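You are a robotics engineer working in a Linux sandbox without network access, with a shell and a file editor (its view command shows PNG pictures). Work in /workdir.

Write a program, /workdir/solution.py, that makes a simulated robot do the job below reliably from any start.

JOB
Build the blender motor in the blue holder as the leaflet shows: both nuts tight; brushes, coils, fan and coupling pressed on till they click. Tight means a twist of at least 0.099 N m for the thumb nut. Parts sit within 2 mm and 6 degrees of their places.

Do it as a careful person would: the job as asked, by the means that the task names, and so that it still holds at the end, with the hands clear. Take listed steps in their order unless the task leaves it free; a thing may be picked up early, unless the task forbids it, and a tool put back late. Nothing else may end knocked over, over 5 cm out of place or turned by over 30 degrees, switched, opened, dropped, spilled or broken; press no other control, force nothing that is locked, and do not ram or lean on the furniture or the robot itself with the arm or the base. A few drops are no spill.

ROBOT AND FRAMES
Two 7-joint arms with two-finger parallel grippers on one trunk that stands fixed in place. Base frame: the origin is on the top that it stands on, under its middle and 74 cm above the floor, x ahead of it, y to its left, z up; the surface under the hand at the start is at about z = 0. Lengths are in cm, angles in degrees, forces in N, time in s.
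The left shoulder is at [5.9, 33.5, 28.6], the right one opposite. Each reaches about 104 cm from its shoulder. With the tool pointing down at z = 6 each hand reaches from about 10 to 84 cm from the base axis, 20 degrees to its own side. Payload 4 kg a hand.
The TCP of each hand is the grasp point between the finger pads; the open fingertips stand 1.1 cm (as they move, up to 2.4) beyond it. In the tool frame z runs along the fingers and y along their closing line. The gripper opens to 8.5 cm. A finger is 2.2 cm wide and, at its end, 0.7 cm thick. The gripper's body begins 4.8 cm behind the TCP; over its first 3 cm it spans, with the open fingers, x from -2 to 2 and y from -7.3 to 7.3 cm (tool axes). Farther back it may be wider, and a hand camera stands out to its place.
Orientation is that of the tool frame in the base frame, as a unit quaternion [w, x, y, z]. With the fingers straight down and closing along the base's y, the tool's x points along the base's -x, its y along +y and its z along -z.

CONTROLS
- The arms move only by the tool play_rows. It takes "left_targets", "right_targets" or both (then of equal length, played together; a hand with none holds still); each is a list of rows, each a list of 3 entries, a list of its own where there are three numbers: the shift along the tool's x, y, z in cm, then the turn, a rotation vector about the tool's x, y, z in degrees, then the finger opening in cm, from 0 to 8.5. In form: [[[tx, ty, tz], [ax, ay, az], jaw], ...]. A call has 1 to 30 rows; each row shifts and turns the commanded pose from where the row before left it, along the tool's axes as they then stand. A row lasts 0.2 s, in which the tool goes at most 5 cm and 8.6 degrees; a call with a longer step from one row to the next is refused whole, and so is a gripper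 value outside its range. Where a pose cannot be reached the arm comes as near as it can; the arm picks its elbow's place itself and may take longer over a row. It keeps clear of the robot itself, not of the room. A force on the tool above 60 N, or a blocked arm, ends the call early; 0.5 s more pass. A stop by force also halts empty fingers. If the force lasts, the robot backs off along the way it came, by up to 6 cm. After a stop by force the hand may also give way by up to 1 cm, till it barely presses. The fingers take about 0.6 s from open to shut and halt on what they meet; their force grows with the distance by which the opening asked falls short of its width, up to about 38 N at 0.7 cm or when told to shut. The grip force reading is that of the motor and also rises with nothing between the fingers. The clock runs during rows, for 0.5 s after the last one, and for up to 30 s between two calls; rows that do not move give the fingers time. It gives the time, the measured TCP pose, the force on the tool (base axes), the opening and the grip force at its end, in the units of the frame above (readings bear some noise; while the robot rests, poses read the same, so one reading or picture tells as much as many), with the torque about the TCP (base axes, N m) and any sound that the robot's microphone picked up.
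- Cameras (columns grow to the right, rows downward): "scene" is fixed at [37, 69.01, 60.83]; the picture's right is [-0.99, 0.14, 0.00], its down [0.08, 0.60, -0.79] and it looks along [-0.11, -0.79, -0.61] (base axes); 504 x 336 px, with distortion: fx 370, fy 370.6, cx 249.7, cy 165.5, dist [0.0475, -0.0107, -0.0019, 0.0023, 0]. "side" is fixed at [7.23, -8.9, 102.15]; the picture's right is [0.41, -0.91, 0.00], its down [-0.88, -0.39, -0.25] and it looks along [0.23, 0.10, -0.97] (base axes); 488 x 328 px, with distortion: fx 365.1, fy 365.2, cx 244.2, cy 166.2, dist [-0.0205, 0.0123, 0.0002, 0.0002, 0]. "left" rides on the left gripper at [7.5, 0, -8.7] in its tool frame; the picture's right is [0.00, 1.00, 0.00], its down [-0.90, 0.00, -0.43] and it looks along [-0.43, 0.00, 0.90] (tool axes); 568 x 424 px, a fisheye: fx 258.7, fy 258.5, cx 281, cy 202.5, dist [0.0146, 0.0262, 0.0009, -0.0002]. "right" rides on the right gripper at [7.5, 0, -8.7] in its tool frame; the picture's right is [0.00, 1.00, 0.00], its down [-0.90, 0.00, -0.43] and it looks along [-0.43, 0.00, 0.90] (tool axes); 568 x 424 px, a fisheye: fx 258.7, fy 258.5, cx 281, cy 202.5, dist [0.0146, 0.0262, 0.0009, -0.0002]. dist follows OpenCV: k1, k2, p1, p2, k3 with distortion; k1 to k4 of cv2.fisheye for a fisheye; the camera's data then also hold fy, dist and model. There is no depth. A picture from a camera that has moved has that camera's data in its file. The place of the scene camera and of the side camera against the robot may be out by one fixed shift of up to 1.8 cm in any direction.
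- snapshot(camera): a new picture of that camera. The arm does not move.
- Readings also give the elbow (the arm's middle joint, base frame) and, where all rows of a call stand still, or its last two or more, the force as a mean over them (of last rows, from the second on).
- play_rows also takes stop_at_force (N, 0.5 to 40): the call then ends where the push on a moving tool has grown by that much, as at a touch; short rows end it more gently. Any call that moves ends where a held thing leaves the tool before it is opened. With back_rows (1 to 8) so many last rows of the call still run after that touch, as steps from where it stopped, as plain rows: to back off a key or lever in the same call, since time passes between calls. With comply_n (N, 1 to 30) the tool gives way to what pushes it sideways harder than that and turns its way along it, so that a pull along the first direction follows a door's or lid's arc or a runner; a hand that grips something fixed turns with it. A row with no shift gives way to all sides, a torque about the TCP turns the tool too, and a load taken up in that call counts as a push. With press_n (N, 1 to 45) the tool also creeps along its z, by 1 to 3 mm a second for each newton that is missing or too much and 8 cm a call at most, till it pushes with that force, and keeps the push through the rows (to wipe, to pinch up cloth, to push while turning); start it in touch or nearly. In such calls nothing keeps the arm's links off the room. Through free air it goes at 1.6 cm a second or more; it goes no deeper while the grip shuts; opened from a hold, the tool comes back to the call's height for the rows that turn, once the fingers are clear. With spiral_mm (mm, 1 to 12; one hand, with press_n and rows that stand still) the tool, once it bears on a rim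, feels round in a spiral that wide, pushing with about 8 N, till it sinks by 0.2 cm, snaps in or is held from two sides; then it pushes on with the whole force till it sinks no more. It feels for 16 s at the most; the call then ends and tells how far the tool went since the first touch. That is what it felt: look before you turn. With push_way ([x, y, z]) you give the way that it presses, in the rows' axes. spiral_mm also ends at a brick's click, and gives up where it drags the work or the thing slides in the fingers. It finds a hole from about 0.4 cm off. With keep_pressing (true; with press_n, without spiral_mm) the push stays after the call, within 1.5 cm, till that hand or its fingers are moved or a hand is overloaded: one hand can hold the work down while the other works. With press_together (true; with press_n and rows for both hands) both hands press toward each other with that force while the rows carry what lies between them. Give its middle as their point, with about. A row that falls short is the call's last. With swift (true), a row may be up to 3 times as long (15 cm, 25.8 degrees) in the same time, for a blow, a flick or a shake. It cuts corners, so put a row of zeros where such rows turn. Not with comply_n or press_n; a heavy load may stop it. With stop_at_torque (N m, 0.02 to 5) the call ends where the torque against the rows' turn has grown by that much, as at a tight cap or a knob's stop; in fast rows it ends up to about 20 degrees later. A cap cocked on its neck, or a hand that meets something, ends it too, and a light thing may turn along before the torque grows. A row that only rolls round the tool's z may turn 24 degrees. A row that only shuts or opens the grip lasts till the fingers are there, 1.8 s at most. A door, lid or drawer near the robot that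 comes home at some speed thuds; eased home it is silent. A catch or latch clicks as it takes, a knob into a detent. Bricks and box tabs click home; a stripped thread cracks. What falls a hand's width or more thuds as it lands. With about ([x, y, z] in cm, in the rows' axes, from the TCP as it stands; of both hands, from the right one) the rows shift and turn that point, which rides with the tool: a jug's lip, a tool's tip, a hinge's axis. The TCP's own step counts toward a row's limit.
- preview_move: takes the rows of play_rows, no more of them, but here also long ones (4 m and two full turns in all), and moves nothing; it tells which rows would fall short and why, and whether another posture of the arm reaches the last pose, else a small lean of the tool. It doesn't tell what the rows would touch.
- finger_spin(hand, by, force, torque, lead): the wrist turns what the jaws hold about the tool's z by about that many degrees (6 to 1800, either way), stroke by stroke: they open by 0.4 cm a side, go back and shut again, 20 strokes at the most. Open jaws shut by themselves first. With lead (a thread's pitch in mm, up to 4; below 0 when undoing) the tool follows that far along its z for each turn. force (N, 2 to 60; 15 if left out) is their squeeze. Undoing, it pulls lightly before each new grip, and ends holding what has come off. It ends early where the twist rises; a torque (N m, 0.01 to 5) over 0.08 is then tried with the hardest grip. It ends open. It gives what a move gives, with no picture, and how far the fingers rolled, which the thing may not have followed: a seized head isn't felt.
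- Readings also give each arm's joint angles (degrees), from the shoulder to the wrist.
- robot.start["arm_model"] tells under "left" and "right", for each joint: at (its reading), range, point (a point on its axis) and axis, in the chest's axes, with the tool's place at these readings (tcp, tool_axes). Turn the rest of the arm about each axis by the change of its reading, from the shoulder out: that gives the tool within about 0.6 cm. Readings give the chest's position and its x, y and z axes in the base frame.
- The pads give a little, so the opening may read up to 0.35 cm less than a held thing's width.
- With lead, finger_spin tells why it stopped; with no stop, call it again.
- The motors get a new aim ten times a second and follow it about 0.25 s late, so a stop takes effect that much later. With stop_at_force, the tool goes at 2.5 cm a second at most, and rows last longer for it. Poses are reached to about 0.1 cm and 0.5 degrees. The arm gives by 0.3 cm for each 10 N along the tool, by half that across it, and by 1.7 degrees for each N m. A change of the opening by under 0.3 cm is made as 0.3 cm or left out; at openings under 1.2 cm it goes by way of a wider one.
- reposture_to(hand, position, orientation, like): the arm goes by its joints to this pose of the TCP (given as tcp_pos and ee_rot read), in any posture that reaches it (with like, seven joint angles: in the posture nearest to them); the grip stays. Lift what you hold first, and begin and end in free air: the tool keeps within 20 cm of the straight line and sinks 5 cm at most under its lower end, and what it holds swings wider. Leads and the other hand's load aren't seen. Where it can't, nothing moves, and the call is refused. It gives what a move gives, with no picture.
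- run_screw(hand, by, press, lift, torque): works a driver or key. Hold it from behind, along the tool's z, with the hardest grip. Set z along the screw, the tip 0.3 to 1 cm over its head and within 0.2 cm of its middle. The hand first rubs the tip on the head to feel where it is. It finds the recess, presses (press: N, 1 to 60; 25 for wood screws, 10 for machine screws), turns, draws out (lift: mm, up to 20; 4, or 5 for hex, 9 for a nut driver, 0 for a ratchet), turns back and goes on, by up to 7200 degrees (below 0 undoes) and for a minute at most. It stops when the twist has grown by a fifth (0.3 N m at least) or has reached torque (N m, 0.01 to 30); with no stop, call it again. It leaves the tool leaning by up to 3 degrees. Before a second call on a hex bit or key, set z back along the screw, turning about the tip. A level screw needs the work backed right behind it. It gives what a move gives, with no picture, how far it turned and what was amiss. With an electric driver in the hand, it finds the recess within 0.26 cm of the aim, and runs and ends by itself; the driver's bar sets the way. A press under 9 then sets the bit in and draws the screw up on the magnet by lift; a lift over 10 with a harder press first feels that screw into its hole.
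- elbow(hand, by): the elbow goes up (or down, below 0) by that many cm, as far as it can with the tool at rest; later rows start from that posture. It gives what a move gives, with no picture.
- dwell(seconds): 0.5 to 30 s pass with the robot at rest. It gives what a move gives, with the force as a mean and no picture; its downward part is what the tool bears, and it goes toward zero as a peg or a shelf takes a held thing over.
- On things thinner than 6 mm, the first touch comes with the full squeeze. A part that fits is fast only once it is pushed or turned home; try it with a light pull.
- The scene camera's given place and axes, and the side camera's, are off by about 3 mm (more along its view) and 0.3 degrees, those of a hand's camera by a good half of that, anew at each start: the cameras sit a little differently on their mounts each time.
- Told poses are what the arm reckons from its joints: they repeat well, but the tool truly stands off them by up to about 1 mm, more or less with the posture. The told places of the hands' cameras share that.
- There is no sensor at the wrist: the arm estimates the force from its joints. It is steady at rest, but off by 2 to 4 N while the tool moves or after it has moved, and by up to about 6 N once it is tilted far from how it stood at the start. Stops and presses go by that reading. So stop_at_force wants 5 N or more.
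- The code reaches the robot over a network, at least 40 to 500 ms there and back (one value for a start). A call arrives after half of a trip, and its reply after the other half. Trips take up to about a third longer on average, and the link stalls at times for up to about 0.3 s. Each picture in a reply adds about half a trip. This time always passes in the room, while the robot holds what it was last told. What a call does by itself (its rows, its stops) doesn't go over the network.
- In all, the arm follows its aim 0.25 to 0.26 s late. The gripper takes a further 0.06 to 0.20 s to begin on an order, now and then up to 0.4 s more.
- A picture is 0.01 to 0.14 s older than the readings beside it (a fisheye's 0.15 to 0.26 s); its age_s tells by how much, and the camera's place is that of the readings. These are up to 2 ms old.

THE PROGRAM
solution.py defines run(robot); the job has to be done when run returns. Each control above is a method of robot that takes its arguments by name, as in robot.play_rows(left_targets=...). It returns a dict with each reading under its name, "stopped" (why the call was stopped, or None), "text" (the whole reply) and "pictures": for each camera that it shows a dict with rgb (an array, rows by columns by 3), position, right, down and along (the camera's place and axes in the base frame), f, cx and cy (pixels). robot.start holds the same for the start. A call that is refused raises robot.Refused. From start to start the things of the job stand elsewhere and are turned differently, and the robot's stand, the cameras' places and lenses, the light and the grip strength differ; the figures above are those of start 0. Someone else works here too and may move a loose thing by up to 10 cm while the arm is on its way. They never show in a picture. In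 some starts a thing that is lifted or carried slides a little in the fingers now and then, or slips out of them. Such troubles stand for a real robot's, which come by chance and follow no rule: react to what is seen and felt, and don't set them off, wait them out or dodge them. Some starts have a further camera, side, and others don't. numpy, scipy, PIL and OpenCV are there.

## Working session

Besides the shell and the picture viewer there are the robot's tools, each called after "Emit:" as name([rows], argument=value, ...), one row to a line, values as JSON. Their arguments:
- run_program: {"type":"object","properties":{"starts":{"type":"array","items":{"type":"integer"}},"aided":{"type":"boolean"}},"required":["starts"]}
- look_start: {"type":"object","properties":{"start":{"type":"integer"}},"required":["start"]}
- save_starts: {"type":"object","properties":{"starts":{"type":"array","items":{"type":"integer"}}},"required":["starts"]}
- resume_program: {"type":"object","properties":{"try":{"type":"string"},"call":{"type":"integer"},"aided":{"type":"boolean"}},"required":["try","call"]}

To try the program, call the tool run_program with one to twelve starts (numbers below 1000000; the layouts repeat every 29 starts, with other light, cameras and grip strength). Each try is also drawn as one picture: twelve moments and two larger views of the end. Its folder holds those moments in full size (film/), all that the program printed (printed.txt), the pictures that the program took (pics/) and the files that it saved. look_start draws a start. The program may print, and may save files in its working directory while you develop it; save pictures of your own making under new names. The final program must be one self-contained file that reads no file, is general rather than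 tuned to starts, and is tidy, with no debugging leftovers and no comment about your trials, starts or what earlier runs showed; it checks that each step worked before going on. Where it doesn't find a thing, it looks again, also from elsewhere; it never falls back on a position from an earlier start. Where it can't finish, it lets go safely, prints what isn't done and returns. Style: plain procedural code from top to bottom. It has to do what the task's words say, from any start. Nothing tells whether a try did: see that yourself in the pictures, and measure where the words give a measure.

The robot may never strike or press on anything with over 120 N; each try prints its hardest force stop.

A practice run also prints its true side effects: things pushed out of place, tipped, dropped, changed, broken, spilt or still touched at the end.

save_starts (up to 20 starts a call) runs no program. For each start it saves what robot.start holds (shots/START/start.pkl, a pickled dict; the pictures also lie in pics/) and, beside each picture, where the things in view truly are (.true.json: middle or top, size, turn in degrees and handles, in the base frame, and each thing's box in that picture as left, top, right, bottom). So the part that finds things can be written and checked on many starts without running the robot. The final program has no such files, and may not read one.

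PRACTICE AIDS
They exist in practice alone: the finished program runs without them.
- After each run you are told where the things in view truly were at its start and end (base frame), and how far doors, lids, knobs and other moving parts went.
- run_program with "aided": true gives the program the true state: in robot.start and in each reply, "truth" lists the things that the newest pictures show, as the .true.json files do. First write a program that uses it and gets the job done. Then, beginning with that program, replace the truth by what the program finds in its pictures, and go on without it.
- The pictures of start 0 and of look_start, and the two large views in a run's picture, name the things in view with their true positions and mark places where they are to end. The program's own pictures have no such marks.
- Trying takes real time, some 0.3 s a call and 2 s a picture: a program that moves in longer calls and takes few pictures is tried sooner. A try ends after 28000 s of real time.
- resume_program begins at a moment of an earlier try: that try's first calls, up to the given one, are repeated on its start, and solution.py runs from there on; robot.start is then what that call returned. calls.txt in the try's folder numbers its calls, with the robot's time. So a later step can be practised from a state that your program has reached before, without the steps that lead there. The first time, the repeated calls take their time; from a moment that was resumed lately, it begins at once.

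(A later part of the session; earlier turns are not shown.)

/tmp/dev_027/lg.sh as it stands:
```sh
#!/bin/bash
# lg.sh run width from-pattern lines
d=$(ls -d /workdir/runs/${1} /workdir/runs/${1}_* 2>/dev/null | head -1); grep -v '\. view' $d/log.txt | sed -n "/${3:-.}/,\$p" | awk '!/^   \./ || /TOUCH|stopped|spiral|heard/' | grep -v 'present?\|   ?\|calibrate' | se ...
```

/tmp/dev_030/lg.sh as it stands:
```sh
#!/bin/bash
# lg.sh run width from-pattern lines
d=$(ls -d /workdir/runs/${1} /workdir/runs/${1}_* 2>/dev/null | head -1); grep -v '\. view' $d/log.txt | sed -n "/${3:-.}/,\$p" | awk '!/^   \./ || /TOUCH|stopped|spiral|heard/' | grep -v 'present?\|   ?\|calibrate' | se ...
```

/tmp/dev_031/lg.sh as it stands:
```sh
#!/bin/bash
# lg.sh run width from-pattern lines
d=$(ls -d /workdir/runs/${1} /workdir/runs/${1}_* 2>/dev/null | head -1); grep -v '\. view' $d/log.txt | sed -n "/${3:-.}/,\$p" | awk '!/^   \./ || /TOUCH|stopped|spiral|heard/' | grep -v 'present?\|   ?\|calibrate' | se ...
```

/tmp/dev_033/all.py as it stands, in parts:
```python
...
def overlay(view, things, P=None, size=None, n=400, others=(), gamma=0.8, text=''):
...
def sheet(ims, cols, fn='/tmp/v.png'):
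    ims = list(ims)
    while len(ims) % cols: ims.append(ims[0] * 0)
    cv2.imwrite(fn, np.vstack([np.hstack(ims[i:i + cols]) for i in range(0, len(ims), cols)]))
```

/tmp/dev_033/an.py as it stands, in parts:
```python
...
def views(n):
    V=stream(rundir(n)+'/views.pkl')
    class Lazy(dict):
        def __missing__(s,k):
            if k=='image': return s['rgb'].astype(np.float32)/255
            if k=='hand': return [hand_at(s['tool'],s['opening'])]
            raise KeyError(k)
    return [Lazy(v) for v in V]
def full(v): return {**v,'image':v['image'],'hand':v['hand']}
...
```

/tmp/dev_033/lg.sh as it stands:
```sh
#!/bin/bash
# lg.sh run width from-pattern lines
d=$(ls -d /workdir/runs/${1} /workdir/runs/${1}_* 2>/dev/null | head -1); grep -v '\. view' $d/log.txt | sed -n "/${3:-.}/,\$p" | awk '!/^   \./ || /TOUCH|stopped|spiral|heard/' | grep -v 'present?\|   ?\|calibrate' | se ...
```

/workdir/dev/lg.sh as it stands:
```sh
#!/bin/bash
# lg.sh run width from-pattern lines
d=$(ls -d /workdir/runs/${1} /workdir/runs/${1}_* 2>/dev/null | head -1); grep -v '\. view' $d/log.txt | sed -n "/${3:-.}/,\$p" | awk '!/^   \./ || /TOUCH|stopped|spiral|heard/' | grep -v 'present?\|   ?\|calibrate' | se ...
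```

Emit:
run_program(starts=[195,196,197,198,199,201,202,216,203,204,205,206], aided=true)

```text
start 195: the program ran to its end; ended at 2409 s after 1290 calls; force stops 0; side effects: mo plate on the floor; mo rotor on the floor; picture: runs/034_start195/film.png
truly, at the start (base frame, cm): wound stator middle [80.1, 2.5, 2.5], turned -176.0 degrees; wound rotor middle [49.6, -10.3, 6.7], turned -162.0 degrees; brush plate middle [70.1, 1.7, 1.3], turned -176.0 degrees; bridge bracket middle [80.8, -7.0, 1.6], turned -176.0 degrees; shaft bearing middle [28.6, 0.8, 0.8], turned -175.0 degrees; long spacer middle [22.1, 0.2, 1.4], turned -175.0 degrees; short spacer middle [15.7, -0.4, 0.9], turned -175.0 degrees; shaft bearing middle [29.2, -5.4, 0.8], turned -175.0 degrees; long spacer middle [22.7, -6.0, 1.4], turned -175.0 degrees; short spacer middle [16.2, -6.6, 0.9], turned -175.0 degrees; thumb nut middle [29.7, -11.6, 1.1], turned -175.0 degrees; carbon brush middle [59.2, 1.6, 0.6], turned -114.0 degrees; choke coil middle [50.9, 17.8, 0.6], turned 80.0 degrees; thumb nut middle [23.3, -12.2, 1.1], turned -175.0 degrees; carbon brush middle [44.0, 22.6, 0.6], turned -111.0 degrees; choke coil middle [25.2, -13.1, 1.0], turned 90.0 degrees
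truly, at the end (base frame, cm): wound stator middle [50.1, 5.0, 4.4], turned -1.0 degrees; wound rotor middle [11.4, 77.1, -72.5], turned -90.0 degrees; brush plate middle [7.9, 77.1, -72.4], turned 69.0 degrees; bridge bracket middle [80.8, -7.0, 1.6], turned -176.0 degrees; shaft bearing middle [50.1, 5.0, 1.5], turned 137.0 degrees; long spacer middle [52.3, 5.0, 2.1], turned 131.0 degrees; short spacer middle [52.3, 5.0, 6.2], turned -5.0 degrees; shaft bearing middle [29.2, -5.4, 0.8], turned -175.0 degrees; long spacer middle [47.8, 5.1, 2.1], turned -141.0 degrees; short spacer middle [47.8, 5.0, 6.2], turned 57.0 degrees; thumb nut middle [29.7, -11.6, 1.1], turned -175.0 degrees; carbon brush middle [59.3, 0.9, 0.6], turned 103.0 degrees; choke coil middle [52.3, 12.7, 0.6], turned -160.0 degrees; thumb nut middle [23.3, -12.2, 1.1], turned -175.0 degrees; carbon brush middle [44.0, 22.6, 0.6], turned -111.0 degrees; choke coil middle [25.2, -13.1, 1.0], turned 90.0 degrees
Not done: no plate was found; the plate is not fitted; the brush is not fitted; the brush is not fitted; the bridge is not fitted; the bearing is not fitted; the nut is not fitted; the nut is not fitted; the coil is not fitted; the coil is not fitted; the fan is not fitted; the coupling is not fitted

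start 196: the program ran to its end; ended at 6437 s after 3176 calls; force stops 0; side effects: none; picture: runs/034_start196/film.png
truly, at the start (base frame, cm): wound stator middle [79.0, 6.0, 2.5], turned 164.0 degrees; wound rotor middle [45.8, -11.1, 6.7], turned 170.0 degrees; brush plate middle [69.4, 8.7, 1.3], turned 164.0 degrees; bridge bracket middle [76.5, -3.1, 1.6], turned 164.0 degrees; shaft bearing middle [25.4, 7.4, 0.8], turned -179.0 degrees; long spacer middle [18.9, 7.3, 1.4], turned -179.0 degrees; short spacer middle [12.4, 7.2, 0.9], turned -179.0 degrees; shaft bearing middle [25.5, 1.2, 0.8], turned -179.0 degrees; long spacer middle [19.0, 1.1, 1.4], turned -179.0 degrees; short spacer middle [12.5, 1.0, 0.9], turned -179.0 degrees; thumb nut middle [25.6, -5.0, 1.1], turned -179.0 degrees; carbon brush middle [41.6, 19.5, 0.6], turned 100.0 degrees; choke coil middle [32.3, 14.7, 0.6], turned -164.0 degrees; thumb nut middle [19.1, -5.1, 1.1], turned -179.0 degrees; carbon brush middle [43.8, -3.8, 0.6], turned -89.0 degrees; choke coil middle [9.6, -19.7, 0.6], turned 23.0 degrees
truly, at the end (base frame, cm): wound stator middle [45.0, 5.0, 4.4], turned -1.0 degrees; wound rotor middle [45.1, 5.1, 6.8], turned 177.0 degrees; brush plate middle [45.1, 5.0, 6.9], turned -1.0 degrees; bridge bracket middle [45.0, 5.0, 8.2], turned -1.0 degrees; shaft bearing middle [45.0, 5.1, 1.5], turned 120.0 degrees; long spacer middle [42.8, 5.0, 2.1], turned 162.0 degrees; short spacer middle [47.3, 5.0, 6.2], turned -27.0 degrees; shaft bearing middle [45.1, 5.0, 9.4], turned 149.0 degrees; long spacer middle [47.3, 5.0, 2.1], turned 124.0 degrees; short spacer middle [42.8, 5.0, 6.2], turned 126.0 degrees; thumb nut middle [53.2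, 5.8, 0.6], turned -93.0 degrees; carbon brush middle [45.0, 3.2, 7.4], turned 0.0 degrees; choke coil middle [32.3, 14.7, 0.6], turned -164.0 degrees; thumb nut middle [58.5, 8.7, 0.7], turned 108.0 degrees; carbon brush middle [45.1, 6.9, 7.4], turned 0.0 degrees; choke coil middle [9.6, -19.7, 0.6], turned 23.0 degrees
Not done: the nut did not stay in its place; the nut is not fitted; the nut is not fitted; the coil is not fitted; the coil is not fitted; the fan is not fitted; the coupling is not fitted

start 197: the program ran to its end; ended at 2965 s after 1461 calls; force stops 40, the hardest at 78 N; side effects: mo plate is still touched; mo rear is still touched; mo nut1 is still touched; picture: runs/034_start197/film.png
truly, at the start (base frame, cm): wound stator middle [20.4, 30.4, 2.5], turned -77.0 degrees; wound rotor middle [35.9, 0.2, 6.7], turned -84.0 degrees; brush plate middle [22.6, 20.6, 1.3], turned -77.0 degrees; bridge bracket middle [29.7, 32.4, 1.6], turned -77.0 degrees; shaft bearing middle [20.8, -26.1, 0.8], turned -63.0 degrees; long spacer middle [23.7, -31.9, 1.4], turned -63.0 degrees; short spacer middle [26.7, -37.7, 0.9], turned -63.0 degrees; shaft bearing middle [26.3, -23.3, 0.8], turned -63.0 degrees; long spacer middle [29.3, -29.1, 1.4], turned -63.0 degrees; short spacer middle [32.2, -34.9, 0.9], turned -63.0 degrees; thumb nut middle [31.8, -20.5, 1.1], turned -63.0 degrees; carbon brush middle [47.6, 21.1, 0.6], turned 144.0 degrees; choke coil middle [27.2, 16.8, 1.0], turned 64.0 degrees; thumb nut middle [34.8, -26.2, 1.1], turned -63.0 degrees; carbon brush middle [15.4, 7.3, 0.6], turned 39.0 degrees; choke coil middle [45.1, -6.5, 0.6], turned -169.0 degrees
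truly, at the end (base frame, cm): wound stator middle [16.7, 73.1, 46.3], turned -104.0 degrees; wound rotor middle [16.9, 74.0, 48.5], turned 121.0 degrees; brush plate middle [17.0, 74.0, 48.6], turned 75.0 degrees; bridge bracket middle [17.1, 74.5, 49.9], turned -105.0 degrees; shaft bearing middle [17.2, 74.9, 50.9], turned 107.0 degrees; long spacer middle [17.0, 74.3, 43.3], turned 52.0 degrees; short spacer middle [17.4, 75.8, 47.1], turned 41.0 degrees; shaft bearing middle [16.4, 72.1, 43.6], turned 107.0 degrees; long spacer middle [16.0, 70.3, 45.0], turned 130.0 degrees; short spacer middle [16.4, 71.7, 48.8], turned 169.0 degrees; thumb nut middle [16.7, 73.0, 52.0], turned 26.0 degrees; carbon brush middle [18.8, 73.7, 49.1], turned -103.0 degrees; choke coil middle [27.2, 16.8, 1.0], turned 64.0 degrees; thumb nut middle [17.8, 77.1, 50.7], turned 122.0 degrees; carbon brush middle [15.3, 74.6, 49.1], turned 75.0 degrees; choke coil middle [45.1, -6.5, 0.6], turned -169.0 degrees
Not done: the left hand found no way; the nut is not fitted; the coil is not fitted; the coil is not fitted; the fan is not fitted; the coupling is not fitted

start 198: the program ran to its end; ended at 1717 s after 848 calls; force stops 0; side effects: none; picture: runs/034_start198/film.png
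truly, at the start (base frame, cm): wound stator middle [21.5, 28.6, 2.5], turned -92.0 degrees; wound rotor middle [33.2, -6.3, 6.7], turned -88.0 degrees; brush plate middle [21.1, 18.6, 1.3], turned -92.0 degrees; bridge bracket middle [31.0, 28.2, 1.6], turned -92.0 degrees; shaft bearing middle [20.0, -25.6, 0.8], turned -90.0 degrees; long spacer middle [20.0, -32.1, 1.4], turned -90.0 degrees; short spacer middle [20.0, -38.6, 0.9], turned -90.0 degrees; shaft bearing middle [26.2, -25.6, 0.8], turned -90.0 degrees; long spacer middle [26.2, -32.1, 1.4], turned -90.0 degrees; short spacer middle [26.2, -38.6, 0.9], turned -90.0 degrees; thumb nut middle [32.4, -25.6, 1.1], turned -90.0 degrees; carbon brush middle [11.8, -2.0, 0.6], turned 138.0 degrees; choke coil middle [26.9, -8.0, 0.6], turned 14.0 degrees; thumb nut middle [32.4, -32.1, 1.1], turned -90.0 degrees; carbon brush middle [18.6, -15.3, 0.6], turned 35.0 degrees; choke coil middle [10.1, -6.5, 0.6], turned 37.0 degrees
truly, at the end (base frame, cm): wound stator middle [20.1, -5.0, 4.4], turned -90.0 degrees; wound rotor middle [20.1, -5.0, 6.8], turned -128.0 degrees; brush plate middle [21.1, 18.6, 1.3], turned -92.0 degrees; bridge bracket middle [31.0, 28.2, 1.6], turned -92.0 degrees; shaft bearing middle [20.1, -5.0, 1.5], turned -91.0 degrees; long spacer middle [20.0, -7.2, 2.1], turned -86.0 degrees; shaft bearing middle [26.2, -25.6, 0.8], turned -90.0 degrees; long spacer middle [20.1, -2.7, 2.1], turned -85.0 degrees; thumb nut middle [32.4, -25.6, 1.1], turned -90.0 degrees; carbon brush middle [11.8, -2.0, 0.6], turned 138.0 degrees; choke coil middle [26.9, -8.0, 0.6], turned 14.0 degrees; thumb nut middle [32.4, -32.1, 1.1], turned -90.0 degrees; carbon brush middle [18.6, -15.3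, 0.6], turned 35.0 degrees; choke coil middle [10.1, -6.5, 0.6], turned 37.0 degrees; cooling fan middle [27.2, 23.7, 0.9], turned -100.0 degrees; star coupling middle [32.4, -38.6, 1.3], turned -90.0 degrees
Not done: no rotor was found; the rotor is not fitted; the plate is not fitted; the brush is not fitted; the brush is not fitted; the bridge is not fitted; the bearing is not fitted; the nut is not fitted; the nut is not fitted; the coil is not fitted; the coil is not fitted; the fan is not fitted; the coupling is not fitted

start 199: the program ran to its end; ended at 3878 s after 1815 calls; force stops 0; side effects: mo coupling on the floor; picture: runs/034_start199/film.png
truly, at the start (base frame, cm): wound stator middle [80.7, 2.5, 2.5], turned -179.0 degrees; wound rotor middle [49.7, -10.7, 6.7], turned 169.0 degrees; brush plate middle [70.7, 2.2, 1.3], turned -179.0 degrees; bridge bracket middle [80.9, -7.0, 1.6], turned -179.0 degrees; shaft bearing middle [28.7, 0.5, 0.8], turned 173.0 degrees; long spacer middle [22.2, 1.2, 1.4], turned 173.0 degrees; short spacer middle [15.7, 2.0, 0.9], turned 173.0 degrees; shaft bearing middle [27.9, -5.7, 0.8], turned 173.0 degrees; long spacer middle [21.5, -4.9, 1.4], turned 173.0 degrees; short spacer middle [15.0, -4.2, 0.9], turned 173.0 degrees; thumb nut middle [27.2, -11.8, 1.1], turned 173.0 degrees; carbon brush middle [36.8, 9.8, 0.6], turned 106.0 degrees; choke coil middle [24.1, 23.5, 0.6], turned 15.0 degrees; thumb nut middle [20.7, -11.1, 1.1], turned 173.0 degrees; carbon brush middle [69.4, -10.6, 1.2], turned -109.0 degrees; choke coil middle [31.8, 1.4, 1.0], turned 108.0 degrees
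truly, at the end (base frame, cm): wound stator middle [50.0, 5.0, 4.4], turned 0.0 degrees; wound rotor middle [50.0, 5.0, 6.8], turned -179.0 degrees; brush plate middle [50.0, 5.0, 6.9], turned 180.0 degrees; bridge bracket middle [50.0, 5.0, 8.2], turned 180.0 degrees; shaft bearing middle [50.0, 5.0, 1.5], turned 180.0 degrees; long spacer middle [52.3, 5.0, 2.1], turned 128.0 degrees; shaft bearing middle [50.0, 5.0, 9.4], turned -150.0 degrees; long spacer middle [47.7, 5.0, 2.1], turned -109.0 degrees; carbon brush middle [50.0, 3.1, 7.4], turned 0.0 degrees; choke coil middle [50.0, 2.9, 9.5], turned 42.0 degrees; thumb nut middle [47.8, 5.0, 9.7], turned -170.0 degrees; carbon brush middle [50.0, 6.8, 7.4], turned 179.0 degrees; choke coil middle [50.0, 7.1, 9.5], turned -103.0 degrees; cooling fan middle [50.0, 5.0, 11.4], turned 179.0 degrees; star coupling middle [20.4, 77.9, -73.0], turned -93.0 degrees
Not done: no coupling was found; the coupling is not fitted

start 201: the program ran to its end; ended at 658 s after 287 calls; force stops 0; side effects: none; picture: runs/034_start201/film.png
truly, at the start (base frame, cm): wound stator middle [79.5, 3.5, 2.5], turned 180.0 degrees; wound rotor middle [50.8, -9.8, 6.7], turned 176.0 degrees; brush plate middle [69.5, 3.5, 1.3], turned 180.0 degrees; bridge bracket middle [79.5, -6.0, 1.6], turned 180.0 degrees; shaft bearing middle [29.6, 5.6, 0.8], turned -175.0 degrees; long spacer middle [23.1, 4.9, 1.4], turned -175.0 degrees; short spacer middle [16.6, 4.3, 0.9], turned -175.0 degrees; shaft bearing middle [30.1, -0.6, 0.8], turned -175.0 degrees; long spacer middle [23.7, -1.2, 1.4], turned -175.0 degrees; short spacer middle [17.2, -1.8, 0.9], turned -175.0 degrees; thumb nut middle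 [30.7, -6.8, 1.1], turned -175.0 degrees; carbon brush middle [88.0, -2.7, 0.6], turned -112.0 degrees; choke coil middle [72.2, 8.1, 1.0], turned 55.0 degrees; thumb nut middle [24.3, -7.4, 1.1], turned -175.0 degrees; carbon brush middle [86.1, -14.5, 0.6], turned -31.0 degrees; choke coil middle [22.9, -16.3, 0.6], turned 166.0 degrees
truly, at the end (base frame, cm): wound stator middle [79.5, 3.5, 2.5], turned 180.0 degrees; wound rotor middle [50.8, -9.8, 6.7], turned 176.0 degrees; brush plate middle [69.5, 3.5, 1.3], turned 180.0 degrees; bridge bracket middle [79.5, -6.0, 1.6], turned 180.0 degrees; shaft bearing middle [49.9, 5.4, 1.8], turned -112.0 degrees; long spacer middle [23.1, 4.9, 1.4], turned -175.0 degrees; short spacer middle [16.6, 4.3, 0.9], turned -175.0 degrees; shaft bearing middle [30.1, -0.6, 0.8], turned -175.0 degrees; long spacer middle [23.7, -1.2, 1.4], turned -175.0 degrees; short spacer middle [17.2, -1.8, 0.9], turned -175.0 degrees; thumb nut middle [30.7, -6.8, 1.1], turned -175.0 degrees; carbon brush middle [88.0, -2.7, 0.6], turned -112.0 degrees; choke coil middle [72.2, 8.1, 1.0], turned 55.0 degrees; thumb nut middle [24.3, -7.4, 1.1], turned -175.0 degrees; carbon brush middle [86.1, -14.5, 0.6], turned -31.0 degrees; choke coil middle [22.9, -16.3, 0.6], turned 166.0 degrees
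Not done: there is no way to take the bearing; the bearing is not fitted; the long spacer is not fitted; the long spacer is not fitted; the stator is not fitted; the short spacer is not fitted; the short spacer is not fitted; the rotor is not fitted; the plate is not fitted; the brush is not fitted; the brush is not fitted; the bridge is not fitted; the bearing is not fitted; the nut is not fitted; the nut is not fitted; the coil is not fitted; the coil is not fitted; the fan is not fitted; the coupling is not fitted

start 202: the program ran to its end; ended at 3705 s after 1916 calls; force stops 0; side effects: none; picture: runs/034_start202/film.png
truly, at the start (base frame, cm): wound stator middle [75.4, 11.6, 2.5], turned -153.0 degrees; wound rotor middle [45.3, 0.0, 6.7], turned -178.0 degrees; brush plate middle [66.5, 7.0, 1.3], turned -153.0 degrees; bridge bracket middle [79.7, 3.1, 1.6], turned -153.0 degrees; shaft bearing middle [24.8, 7.7, 0.8], turned -178.0 degrees; long spacer middle [18.3, 7.4, 1.4], turned -178.0 degrees; short spacer middle [11.8, 7.2, 0.9], turned -178.0 degrees; shaft bearing middle [25.0, 1.5, 0.8], turned -178.0 degrees; long spacer middle [18.5, 1.2, 1.4], turned -178.0 degrees; short spacer middle [12.0, 1.0, 0.9], turned -178.0 degrees; thumb nut middle [25.2, -4.7, 1.1], turned -178.0 degrees; carbon brush middle [44.4, 22.9, 0.6], turned -87.0 degrees; choke coil middle [19.7, 18.3, 0.6], turned 151.0 degrees; thumb nut middle [18.7, -5.0, 1.1], turned -178.0 degrees; carbon brush middle [48.9, -5.3, 0.6], turned -119.0 degrees; choke coil middle [53.1, -8.0, 0.6], turned -162.0 degrees
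truly, at the end (base frame, cm): wound stator middle [45.0, 10.0, 4.4], turned 179.0 degrees; wound rotor middle [45.0, 10.0, 6.8], turned -168.0 degrees; brush plate middle [45.0, 10.0, 6.9], turned -1.0 degrees; bridge bracket middle [45.0, 10.0, 8.2], turned -1.0 degrees; shaft bearing middle [45.0, 9.9, 1.5], turned 118.0 degrees; long spacer middle [47.3, 9.9, 2.1], turned 142.0 degrees; shaft bearing middle [45.0, 10.0, 9.4], turned 148.0 degrees; long spacer middle [42.8, 10.0, 2.1], turned 143.0 degrees; thumb nut middle [47.3, 9.9, 9.7], turned 72.0 degrees; carbon brush middle [45.0, 11.8, 7.4], turned 179.0 degrees; choke coil middle [44.9, 7.8, 9.5], turned 12.0 degrees; thumb nut middle [42.8, 10.0, 9.7], turned -142.0 degrees; carbon brush middle [44.9, 8.1, 7.4], turned -2.0 degrees; choke coil middle [45.0, 12.1, 9.5], turned 76.0 degrees; cooling fan middle [45.0, 10.0, 11.4], turned -121.0 degrees; star coupling middle [45.0, 10.0, 12.9], turned -148.0 degrees
The motor is built.

start 216: the program ran to its end; ended at 1726 s after 915 calls; force stops 0; side effects: none; picture: runs/034_start216/film.png
truly, at the start (base frame, cm): wound stator middle [84.1, 9.0, 2.5], turned -179.0 degrees; wound rotor middle [53.8, 2.3, 6.7], turned 180.0 degrees; brush plate middle [74.1, 8.8, 1.3], turned -179.0 degrees; bridge bracket middle [84.4, -0.5, 1.6], turned -179.0 degrees; shaft bearing middle [37.0, 10.2, 0.8], turned 180.0 degrees; long spacer middle [30.5, 10.2, 1.4], turned -180.0 degrees; short spacer middle [24.0, 10.2, 0.9], turned -180.0 degrees; shaft bearing middle [37.0, 4.0, 0.8], turned 180.0 degrees; long spacer middle [30.5, 4.0, 1.4], turned -180.0 degrees; short spacer middle [24.0, 4.0, 0.9], turned -180.0 degrees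; thumb nut middle [37.0, -2.2, 1.1], turned -180.0 degrees; carbon brush middle [62.5, 21.4, 0.6], turned 75.0 degrees; choke coil middle [28.3, -10.0, 0.6], turned -13.0 degrees; thumb nut middle [30.5, -2.2, 1.1], turned -180.0 degrees; carbon brush middle [49.2, 13.3, 1.2], turned 143.0 degrees; choke coil middle [20.3, -12.4, 0.6], turned -179.0 degrees
truly, at the end (base frame, cm): wound stator middle [55.1, 10.0, 4.4], turned -180.0 degrees; wound rotor middle [55.1, 10.0, 6.8], turned -161.0 degrees; brush plate middle [74.1, 8.8, 1.3], turned -179.0 degrees; bridge bracket middle [84.4, -0.5, 1.6], turned -179.0 degrees; shaft bearing middle [55.1, 10.0, 1.5], turned 134.0 degrees; long spacer middle [52.8, 9.9, 2.1], turned 171.0 degrees; short spacer middle [52.8, 10.0, 6.2], turned -165.0 degrees; shaft bearing middle [37.0, 4.0, 0.8], turned -180.0 degrees; long spacer middle [57.3, 10.0, 2.1], turned 169.0 degrees; thumb nut middle [37.0, -2.2, 1.1], turned -180.0 degrees; carbon brush middle [62.5, 21.4, 0.6], turned 75.0 degrees; choke coil middle [28.3, -10.0, 0.6], turned -13.0 degrees; thumb nut middle [30.5, -2.2, 1.1], turned -180.0 degrees; carbon brush middle [49.2, 13.3, 1.2], turned 143.0 degrees; choke coil middle [20.3, -12.4, 0.6], turned -179.0 degrees; cooling fan middle [74.4, -0.7, 0.9], turned -179.0 degrees
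Not done: no rotor was found; the rotor is not fitted; the plate is not fitted; the brush is not fitted; the brush is not fitted; the bridge is not fitted; the bearing is not fitted; the nut is not fitted; the nut is not fitted; the coil is not fitted; the coil is not fitted; the fan is not fitted; the coupling is not fitted

start 203: the program ran to its end; ended at 1996 s after 982 calls; force stops 0; side effects: none; picture: runs/034_start203/film.png
truly, at the start (base frame, cm): wound stator middle [30.7, 28.4, 2.5], turned -88.0 degrees; wound rotor middle [34.5, -0.9, 6.7], turned -100.0 degrees; brush plate middle [31.1, 18.4, 1.3], turned -88.0 degrees; bridge bracket middle [40.2, 28.7, 1.6], turned -88.0 degrees; shaft bearing middle [29.5, -20.1, 0.8], turned -112.0 degrees; long spacer middle [27.1, -26.1, 1.4], turned -112.0 degrees; short spacer middle [24.7, -32.1, 0.9], turned -112.0 degrees; shaft bearing middle [35.2, -22.3, 0.8], turned -112.0 degrees; long spacer middle [32.8, -28.4, 1.4], turned -112.0 degrees; short spacer middle [30.4, -34.4, 0.9], turned -112.0 degrees; thumb nut middle [41.0, -24.6, 1.1], turned -112.0 degrees; carbon brush middle [35.2, -23.3, 1.8], turned -96.0 degrees; choke coil middle [15.9, 12.8, 0.6], turned 3.0 degrees; thumb nut middle [38.6, -30.7, 1.1], turned -112.0 degrees; carbon brush middle [8.8, 23.5, 0.6], turned 125.0 degrees; choke coil middle [10.3, 1.5, 0.6], turned -176.0 degrees
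truly, at the end (base frame, cm): wound stator middle [24.9, 0.0, 4.4], turned -90.0 degrees; wound rotor middle [24.8, 0.3, 7.9], turned -138.0 degrees; brush plate middle [31.1, 18.4, 1.3], turned -88.0 degrees; bridge bracket middle [40.2, 28.7, 1.6], turned -88.0 degrees; shaft bearing middle [24.9, 0.0, 1.5], turned -121.0 degrees; long spacer middle [24.9, -2.3, 2.1], turned -134.0 degrees; short spacer middle [24.9, -2.2, 6.2], turned -29.0 degrees; shaft bearing middle [35.2, -22.3, 0.8], turned -112.0 degrees; long spacer middle [24.9, 2.3, 2.1], turned -120.0 degrees; short spacer middle [24.9, 2.3, 6.2], turned -45.0 degrees; thumb nut middle [41.0, -24.6, 1.1], turned -112.0 degrees; carbon brush middle [35.2, -23.3, 1.8], turned -104.0 degrees; choke coil middle [15.9, 12.8, 0.6], turned 3.0 degrees; thumb nut middle [38.6, -30.7, 1.1], turned -112.0 degrees; carbon brush middle [8.8, 23.5, 0.6], turned 125.0 degrees; choke coil middle [10.3, 1.5, 0.6], turned -176.0 degrees
Not done: no rotor was found; the rotor is not fitted; the plate is not fitted; the brush is not fitted; the brush is not fitted; the bridge is not fitted; the bearing is not fitted; the nut is not fitted; the nut is not fitted; the coil is not fitted; the coil is not fitted; the fan is not fitted; the coupling is not fitted

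start 204: the program ran to its end; ended at 1633 s after 927 calls; force stops 0; side effects: none; picture: runs/034_start204/film.png
truly, at the start (base frame, cm): wound stator middle [85.0, 11.4, 2.5], turned 162.0 degrees; wound rotor middle [51.2, -9.5, 6.7], turned 177.0 degrees; brush plate middle [75.5, 14.5, 1.3], turned 162.0 degrees; bridge bracket middle [82.1, 2.3, 1.6], turned 162.0 degrees; shaft bearing middle [25.6, 13.8, 0.8], turned -157.0 degrees; long spacer middle [19.7, 11.2, 1.4], turned -157.0 degrees; short spacer middle [13.7, 8.6, 0.9], turned -157.0 degrees; shaft bearing middle [28.1, 8.1, 0.8], turned -157.0 degrees; long spacer middle [22.2, 5.5, 1.4], turned -157.0 degrees; short spacer middle [16.2, 2.9, 0.9], turned -157.0 degrees; thumb nut middle [30.6, 2.4, 1.1], turned -157.0 degrees; carbon brush middle [46.2, -15.3, 0.6], turned -144.0 degrees; choke coil middle [74.8, -7.9, 0.6], turned 101.0 degrees; thumb nut middle [24.6, -0.2, 1.1], turned -157.0 degrees; carbon brush middle [40.3, -4.1, 0.6], turned -163.0 degrees; choke coil middle [60.7, 1.6, 0.6], turned -99.0 degrees
truly, at the end (base frame, cm): wound stator middle [50.0, 5.0, 4.4], turned -180.0 degrees; wound rotor middle [50.0, 5.0, 6.8], turned -161.0 degrees; brush plate middle [75.5, 14.5, 1.3], turned 162.0 degrees; bridge bracket middle [82.1, 2.3, 1.6], turned 162.0 degrees; shaft bearing middle [25.6, 13.8, 0.8], turned -157.0 degrees; long spacer middle [52.3, 5.1, 2.1], turned -166.0 degrees; shaft bearing middle [50.0, 5.0, 1.5], turned 153.0 degrees; long spacer middle [47.8, 5.0, 2.1], turned 171.0 degrees; thumb nut middle [30.6, 2.4, 1.1], turned -157.0 degrees; carbon brush middle [46.2, -15.3, 0.6], turned -144.0 degrees; choke coil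 middle [74.8, -7.9, 0.6], turned 101.0 degrees; thumb nut middle [24.6, -0.2, 1.1], turned -157.0 degrees; carbon brush middle [40.3, -4.1, 0.6], turned -163.0 degrees; choke coil middle [60.7, 1.6, 0.6], turned -99.0 degrees; cooling fan middle [72.6, 5.4, 0.9], turned 162.0 degrees; star coupling middle [18.7, -2.8, 1.3], turned -157.0 degrees
Not done: no rotor was found; the rotor is not fitted; the plate is not fitted; the brush is not fitted; the brush is not fitted; the bridge is not fitted; the bearing is not fitted; the nut is not fitted; the nut is not fitted; the coil is not fitted; the coil is not fitted; the fan is not fitted; the coupling is not fitted

start 205: the program ran to its end; ended at 4679 s after 2155 calls; force stops 0; side effects: none; picture: runs/034_start205/film.png
truly, at the start (base frame, cm): wound stator middle [81.1, 2.0, 2.5], turned 180.0 degrees; wound rotor middle [50.6, -3.1, 6.7], turned -174.0 degrees; brush plate middle [71.1, 2.1, 1.3], turned 180.0 degrees; bridge bracket middle [81.1, -7.5, 1.6], turned 180.0 degrees; shaft bearing middle [30.3, 10.6, 0.8], turned 147.0 degrees; long spacer middle [24.8, 14.1, 1.4], turned 147.0 degrees; short spacer middle [19.3, 17.6, 0.9], turned 147.0 degrees; shaft bearing middle [26.9, 5.3, 0.8], turned 147.0 degrees; long spacer middle [21.4, 8.9, 1.4], turned 147.0 degrees; short spacer middle [16.0, 12.4, 0.9], turned 147.0 degrees; thumb nut middle [23.6, 0.1, 1.1], turned 147.0 degrees; carbon brush middle [52.4, -14.3, 0.6], turned 64.0 degrees; choke coil middle [33.4, 5.3, 0.6], turned -44.0 degrees; thumb nut middle [18.1, 3.6, 1.1], turned 147.0 degrees; carbon brush middle [39.6, -12.0, 0.6], turned 180.0 degrees; choke coil middle [61.2, 14.3, 0.6], turned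 -130.0 degrees
truly, at the end (base frame, cm): wound stator middle [50.0, 5.0, 4.4], turned 0.0 degrees; wound rotor middle [50.0, 5.0, 6.8], turned -179.0 degrees; brush plate middle [50.0, 5.0, 6.9], turned 0.0 degrees; bridge bracket middle [50.0, 5.0, 8.2], turned 0.0 degrees; shaft bearing middle [50.0, 5.0, 1.5], turned 90.0 degrees; long spacer middle [52.3, 5.0, 2.1], turned 125.0 degrees; short spacer middle [52.3, 5.0, 6.2], turned 149.0 degrees; shaft bearing middle [50.0, 5.0, 9.4], turned 120.0 degrees; long spacer middle [47.8, 5.0, 2.1], turned 75.0 degrees; short spacer middle [47.8, 5.0, 6.2], turned 150.0 degrees; thumb nut middle [52.3, 5.0, 9.7], turned 176.0 degrees; carbon brush middle [50.0, 3.1, 7.4], turned -180.0 degrees; choke coil middle [50.0, 2.8, 9.5], turned -30.0 degrees; thumb nut middle [47.8, 5.0, 9.7], turned 27.0 degrees; carbon brush middle [50.0, 6.8, 7.4], turned 0.0 degrees; choke coil middle [50.0, 7.1, 9.5], turned -13.0 degrees
The motor is built.

start 206: the program ran to its end; ended at 2780 s after 1539 calls; force stops 0; side effects: none; picture: runs/034_start206/film.png
truly, at the start (base frame, cm): wound stator middle [18.6, -21.3, 2.5], turned 12.0 degrees; wound rotor middle [46.0, 2.7, 6.7], turned -3.0 degrees; brush plate middle [28.4, -19.3, 1.3], turned 12.0 degrees; bridge bracket middle [16.7, -12.0, 1.6], turned 12.0 degrees; shaft bearing middle [63.3, -13.4, 0.8], turned -2.0 degrees; long spacer middle [69.8, -13.6, 1.4], turned -2.0 degrees; short spacer middle [76.3, -13.8, 0.9], turned -2.0 degrees; shaft bearing middle [63.5, -7.2, 0.8], turned -2.0 degrees; long spacer middle [70.0, -7.4, 1.4], turned -2.0 degrees; short spacer middle [76.5, -7.6, 0.9], turned -2.0 degrees; thumb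 nut middle [63.7, -1.0, 1.1], turned -2.0 degrees; carbon brush middle [48.9, -22.8, 0.6], turned 102.0 degrees; choke coil middle [91.0, -7.8, 0.6], turned -54.0 degrees; thumb nut middle [70.2, -1.2, 1.1], turned -2.0 degrees; carbon brush middle [54.1, -5.4, 0.6], turned 26.0 degrees; choke coil middle [36.8, 8.7, 0.6], turned 62.0 degrees
truly, at the end (base frame, cm): wound stator middle [45.0, -10.0, 4.4], turned 180.0 degrees; wound rotor middle [45.0, -10.0, 6.8], turned -4.0 degrees; brush plate middle [45.0, -10.0, 6.9], turned 0.0 degrees; bridge bracket middle [45.0, -10.0, 8.2], turned -1.0 degrees; shaft bearing middle [45.0, -10.0, 1.5], turned -17.0 degrees; long spacer middle [47.3, -10.0, 2.1], turned 32.0 degrees; short spacer middle [47.3, -10.0, 6.2], turned 57.0 degrees; shaft bearing middle [45.0, -10.0, 9.4], turned 0.0 degrees; long spacer middle [42.8, -10.0, 2.1], turned 8.0 degrees; short spacer middle [42.8, -10.0, 6.2], turned 59.0 degrees; thumb nut middle [47.3, -10.0, 9.7], turned -70.0 degrees; carbon brush middle [45.0, -8.1, 7.4], turned 0.0 degrees; choke coil middle [45.0, -12.2, 9.5], turned -120.0 degrees; thumb nut middle [42.8, -10.0, 9.7], turned -70.0 degrees; carbon brush middle [45.0, -11.8, 7.4], turned 0.0 degrees; cooling fan middle [45.0, -10.0, 11.4], turned 30.0 degrees
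The motor is built.
```

```bash
cd /workdir/runs; for d in 034_*; do echo "## $d: $(grep -E '^DROP|^TROUBLE|^=== step .* 0 call' $d/log.txt | grep -v 'slipped out' | sed 's/=== step \(.*\) 0 call.*/|\1/; s/TROUBLE /!/; s/the //g; s/  */ /g; s/\.[0-9]*//g; s/DROP [a-z ]*\[ */D[/' | uniq -c | sed 's/^ *1 //; s/^ *//' | tr '\n' ' ' | sed 's/\(|[a-z ]* \)*|/|/g' | cut -c1-620)"; done
```

```text
## 034_start195: |bearing 2 |stator 2 |plate D[66 3 18] !fingers did not get hold of plate 3 !plate did not go in 
## 034_start196: |bearing 2 |long spacer D[42 4 18] |stator D[79 6 7] |short spacer D[12 7 6] |rotor D[44 4 19] |plate D[45 5 18] 2 |bridge 2 !right arm touched something |bearing D[44 4 15] !there is no way to take bearing |nut D[47 5 18] 3 !nut is not where it was !right arm touched something 
## 034_start197: |bearing D[25 0 3] !fingers did not get hold of bearing 2 |long spacer D[27 -18 12] |short spacer !short spacer is not where it was |plate D[24 0 14] 2 |bearing 2 |nut D[25 -2 18] 2 !left hand found no way !nut did not go in 4 !left hand found no way 
## 034_start198: |bearing 2 |stator 2 |rotor D[20 -4 14] 
## 034_start199: |bearing D[28 0 6 ] 2 |long spacer D[21 -5 6] |stator D[73 3 8] 2 !something near stator has moved |short spacer D[34 7 9] |plate D[49 4 14 ] 2 |bearing 2 |coil D[59 16 5 ] |coil D[27 22 12 ] |coupling !coupling is not where it was 
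## 034_start201: |bearing 6 !there is no way to take bearing 
## 034_start202: |bearing 2 |stator D[53 9 14 ] 2 |rotor D[44 9 11 ] |plate D[51 8 19] 2 !plate did not go in |brush D[38 19 4] |bridge D[76 5 18] |nut !nut is not where it was |nut 2 |coupling D[12 -5 7 ] 
## 034_start203: |bearing 2 |stator D[24 0 12 ] 2 |rotor D[24 0 19] 
## 034_start204: |bearing 2 |long spacer D[52 5 12] |stator D[85 11 8] 2 |rotor D[50 5 11] 
## 034_start205: |bearing D[50 5 3] !bearing is not where it was 2 |long spacer D[21 8 6] |stator D[81 2 7] 2 |brush D[69 19 12] |bridge D[66 2 19] |bearing D[49 4 14] !there is no way to take bearing 2 |coil D[62 15 6] !there is no way to take coil |fan D[61 0 14] |coupling D[53 3 15] 
## 034_start206: |long spacer D[47 -9 12] |stator 2 |plate D[34 -16 18] 2 !plate did not go in !fingers did not get hold of plate 2 |bearing 2 |nut D[66 -2 18] 2 |coupling 
## 034_start216: |bearing 2 |stator 2 |rotor D[54 10 19] 
```

```bash
cd /workdir/dev; ./lg.sh 034_start201 170 '=== step bearing 0' 30; grep "^fixture holder\|^calibrate" ../runs/034_start201/log.txt | cut -c1-120; echo; ./lg.sh 034_start199 170 '=== step coupling 0' 22
```

```text
=== step bearing 0 call 90
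plan bearing ('right', [4.09, 0 , 0 , 0 , 0.36, 0.9]), 'to', [50., 5., 1.]), [-0., -0., 1.]))
fit bearing [20, 21] [29.58 5.45 0.4] moved [0.02 -0.28 0.] [0 0 -0.19] q 0.807
fit long spacer [20, 21] [23.12 4.89 0.4] moved [0.11 -0.16 -0.] [0 0 0.59] q 0.732
fit short spacer [20, 21] [16.69 4.26 0.4] moved [-0.21 -0.32 0.] [0 0 0.03] q 0.823
fit bearing [20] [30.16 -0.76 0.4] moved [0.03 -0.3 0.] [0 0 0.02] q 0.77
fit long spacer [21] [23.71 -1.33 0.4] moved [0.09 -0.09 0.] [0 0 0.03] q 0.747
fit nut [20] [30.73 -6.91 0.4] moved [0.05 -0.07 0.] [0 0 0.04] q 0.673
fit nut [20, 21] [24.23 -7.53 0.4] moved [0 -0.1 0.] [0 0 0.16] q 0.701
fit bearing [20, 21, 22] [29.58 5.44 0.4] moved [0.01 0 0.] [0 0 0.02] q 0.758
 . 112 t228 play r 4 [50.09 5.29 11.75] F [-1. 1. -2.] w 0.0 31.1 4 : the held thing left the tool; stopped in row 4 (right hand): the held thing left the tool; the comma
forget bearing [50.1 5.29 9.38]
TROUBLE the bearing slipped out
=== step bearing 1 call 112
vantage [50.1 5.29 1.] ((8.076636669223314), 'left')
fit holder [23, 24, 25] [50.16 5.09 0.] moved [0.06 -0.22 0.] [0 0 0.62] q 0.655
inspect [50.1 5.29 1.] None
vantage [50.1 5.29 1.] ((11.357860671404163), 'right')
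fit holder [26, 27, 28] [50.02 4.93 -0.] moved [-0.14 -0.16 -0.] [0 0 -0.05] q 0.652
vantage [55.5 7.9 0.6] ((6.071896998553109), 'left')
fit holder [29, 30, 31] [50.03 5.01 -0.] moved [0.01 0.07 -0.] [0 0 -0.01] q 0.561
inspect [55.5 7.9 0.6] None
vantage [55.5 1.9 0.6] ((6.126314958019681), 'right')
fit holder [32, 33, 34] [50 4.89 -0.] moved [-0.03 -0.12 -0.] [0 0 0.36] q 0.529
inspect [55.5 1.9 0.6] None
vantage [49.2 5.2 1.9] ((6.081387966789047), 'left')
fit holder [35, 36, 37] [50.01 5.05 -0.] moved [0.02 0.16 0.] [0 0 -0.24] q 0.711
inspect [49.2 5.2 1.9] ('bearing', [49.94, 5.37, 1.84]), [0.38, 0 , 0.93]), [0.32, 0.72, 0.77]))
plan bearing None
plan bearing None
calibrate left [-0.18  0.09 -0.16] 0.841
calibrate left [-0.18  0.09 -0.16] 0.836
calibrate left [-0.18  0.09 -0.16] 0.834
calibrate left [-0.18  0.09 -0.16] 0.838
calibrate right [-0.15  0.09  0.26] 0.812
calibrate right [-0.15  0.09  0.26] 0.838
calibrate right [-0.15  0.09  0.26] 0.817
calibrate right [-0.15  0.1   0.26] 0.842
fixture holder 1.639 [50.4  5.2] 180.0 -> [50.1   5.31 -0.  ] 179.247 q 0.568

=== step coupling 0 call 1440
plan coupling ('left', [2.24, 0 , 0 , 0 , 0.75, 0.9]), 'to', [50., 5., 12.]), [0., -0., 1.]))
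fit coupling [248, 249] [14.28 -10.38 0.4] moved [0.01 -0.01 -0.] [0 0 -0.17] q 0.774
fit coupling [248, 249, 250] [14.27 -10.38 0.4] moved [0 0 -0.] [0 0 -0.04] q 0.71
slid? [0 0.01 0.04] [[-0.15 0.53]] 0.593
grip coupling 252 moved [0 0 0.] q 0.593 | wide [-0.03 -0.01 0.01] [0.02 -0.54 0.] q 0.595
fit holder [251, 252] [50.14 4.86 0.] moved [0.18 -0.09 0.] [0 0 -0.23] q 0.698
 . 1467 t3128 play l 3 {'stop_at_force': 5} [50.25 4.81 15.34] F [0 0 0.] w 1.99 35.4 3 : TOUCH; 
left [0.2 -0.12 0.24] mouth 1.4 0 0
slid? [-0.01 -0.01 0.1] [[0.35 1.29]] 0.356
grip coupling 254 moved [0 0 0.] q 0.356 | wide [-0.09 0.01 0.07] [0 -2.3 -0.] q 0.383
fit holder [253, 254] [50.11 4.87 0.] moved [-0.03 0.01 0.] [0 0 0.06] q 0.722
 . 1477 t3140 play l 3 {'stop_at_force': 5} [50.12 4.84 15.2] F [-3. 0 0.] w 1.99 35.3 3 : TOUCH; 
left [0.08 -0.04 -0.04] mouth 1.4 0 0
pressed [0.13 -0.11 -0.02] 0
fit coupling [255, 256] [50.03 4.93 12.39] moved [-0.08 0.06 0.49] [0 0 -0.16] q 0.65
=== step coupling 1 call 1494
 wider coupling 0.336 0.428 [0.34 0.9 0.1]
fit coupling [257, 258] [49.95 4.95 12.43] moved [-0.08 0.02 0.04] [0 0 0.] q 0.336
forget coupling [50.03 4.93 13.31]
TROUBLE the coupling is not where it was
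=== step coupling 2 call 1502
```

```bash
cd /workdir/dev; grep -v "\. view" ../runs/034_start199/log.txt | sed -n '/ 1477 t/,/ 1512 t/p' | grep -v "^   ?" | sed 's/stopped in row.*//; s/.push_way.: \[[^]]*\]//; s/  */ /g' | cut -c1-130 | awk 'NR<=9 || (NR>=13 && NR<=40)' | head -40;  grep -n "heard: [^s]" ../runs/034_start199/log.txt | sed 's/stopped.*heard/heard/' | cut -c1-130 | tail -3; grep "^inspect" ../runs/034_start199/log.txt | tail -22 | head -3
```

```text
 . 1477 t3140 play l 3 {'stop_at_force': 5} [50.12 4.84 15.2 ] F [-3. 0. 0.] w 1.99 35.3 
 . 1478 t3142 play l 6 {'press_n': 12, } [50.18 4.81 15.02] F [-4. 2. 11.] w 1.99 35.4 
 . 1479 t3144 play l 6 {'press_n': 18, } [50.2 4.81 14.92] F [-4. 2. 17.] w 1.99 35.9 
left [ 0.08 -0.04 -0.04] mouth 1.4 0 0
 . 1480 t3146 play l 6 {'press_n': 12, } [50.17 4.84 14.92] F [-3. 2. 13.] w 1.99 35.9 
 . 1481 t3148 play l 6 {'press_n': 18, } [50.23 4.78 14.91] F [-5. 3. 20.] w 1.99 35.9 
 . 1482 t3150 play l 6 {'press_n': 24, } [50.28 4.78 14.54] F [-5. 3. 21.] w 1.99 36.1 
 . 1483 t3152 play l 6 {'press_n': 30, } [50.23 4.72 14.41] F [-7. 4. 31.] w 1.99 36.0 
 . 1484 t3154 play l 6 {'press_n': 35, } [50.24 4.74 14.41] F [-7. 4. 34.] w 1.99 35.8 
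 . 1487 t3160 play l 2 [50.19 4.77 14.4 ] F [-3. 1. 1.] w 2.88 0.1 
 . 1488 t3162 play l 4 [49.89 5.06 15.6 ] F [-1. 0. 0.] w 2.88 0.1 
 . 1489 t3164 play l 3 [49.87 5.02 18.61] F [-3. -0. -1.] w 2.88 0.1 
 . 1490 t3165 play l 3 [47.83 1.52 18.56] F [-0. -1. -2.] w 2.88 0.0 
 . 1492 t3166 play l 3 [49.87 5.1 18.52] F [-3. 0. 0.] w 2.88 0.1 
 . 1493 t3168 play l 3 [49.87 5.05 15.58] F [-2. -1. 1.] w 2.88 0.2 
fit coupling [255, 256] [50.03 4.93 12.39] moved [-0.08 0.06 0.49] [-0. -0. -0.16] q 0.65
=== step coupling 1 call 1494
 . 1495 t3170 play l 2 [49.87 5.05 15.6 ] F [-2. -1. 1.] w 1.92 35.5 
 . 1496 t3172 play l 3 [49.81 5.13 19.95] F [-1. -0. 1.] w 1.92 35.3 
 . 1497 t3174 repo l 0 [50.05 4.92 23.09] F [-2. 0. -1.] w 1.92 35.9 [ 28 33 -8 76 5 72 -35] 
 . 1498 t3175 play l 2 [50.02 4.96 20.46] F [-0. 1. 0.] w 1.92 36.3 
 . 1499 t3177 play l 3 [49.99 0.93 20.48] F [-2. -0. -1.] w 1.92 35.7 
 . 1501 t3178 play l 3 [50.03 4.96 20.49] F [-2. -0. -1.] w 1.92 36.4 
 wider coupling 0.336 0.428 [0.34 0.9 0.1 ]
fit coupling [257, 258] [49.95 4.95 12.43] moved [-0.08 0.02 0.04] [-0. -0. 0.] q 0.336
forget coupling [50.03 4.93 13.31]
TROUBLE the coupling is not where it was
=== step coupling 2 call 1502
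vantage [50.03 4.93 13.31] (np.float64(6.079153163963379), 'right')
 . 1503 t3181 play r 2 [ 17.88 -77.24 49.43] F [-1. -2. -2.] w 8.52 0.0 
 . 1504 t3184 repo l 0 [51.74 33.05 49.52] F [-2. -1. -0.] w 1.92 36.6 [ -7 16 -10 55 3 100 -2] 
 . 1505 t3186 repo l 0 [42.35 61.01 49.45] F [-0. 0. -0.] w 1.92 35.6 [-41 15 -4 55 1 100 0] 
 . 1506 t3189 repo l 0 [17.83 77.28 49.52] F [-2. -1. 0.] w 1.92 35.8 [-75 15 1 55 0 100 0] 
 . 1507 t3191 repo r 0 [ 42.29 -60.96 49.46] F [-0. -3. 2.] w 8.52 0.1 [-37 15 1 55 0 100 0] 
 . 1508 t3194 repo r 0 [ 51.78 -32.95 49.45] F [-1. -2. 1.] w 8.52 0.1 [ 0 15 0 55 0 100 0] 
 . 1509 t3198 repo r 0 [42.84 7.26 19.52] F [-1. -2. -0.] w 8.52 0.0 [43 38 -8 74 5 69 8] 
 . 1511 t3199 play r 2 [42.83 7.27 19.5 ] F [-1. -2. -0.] w 8.52 0.1 
884:   . 490 t1034 play r 9  [34.48  7.64 11.7 ] F [-2. -2. -0.] w 0.0 28.4   heard: thud
2078:   . 1288 t2834 play r 9  [28.82 21.   13.98] F [-2.  1. -3.] w 0.0 28.9   heard: thud
2416:   . 1517 t3210 play l 2  [17.85 77.28 49.5 ] F [-1. -1.  0.] w 8.52 0.0   heard: thud, thud
inspect [ 69.3 -10.7   1.2] ('brush', array([ 69.34, -10.69,   1.18]), array([0.  , 0.72, 0.69]), array([0.66, 0.67, 0.89]))
inspect [31.8  1.3  1.2] ('coil', array([31.75,  1.35,  1.01]), array([1., 0., 0.]), array([0.55, 0.67, 0.94]))
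inspect [24.  23.5  0.6] ('coil', array([24.12, 23.36,  0.61]), array([1., 0., 0.]), array([0.68, 0.59, 0.89]))
```

```bash
cd /workdir/dev; cat > /tmp/a.py <<'E'
from an import *
V=views('034_start199')
ims=[overlay(full(V[i]),[],np.array([50,5,12.5]),7,300,text=str(i)) for i in (252,253,254,255,256,257,258,259,260,261)]
sheet(ims,5)
E
PYTHONPATH=.:$PYTHONPATH python3 /tmp/a.py
```

```text
(no output)
```

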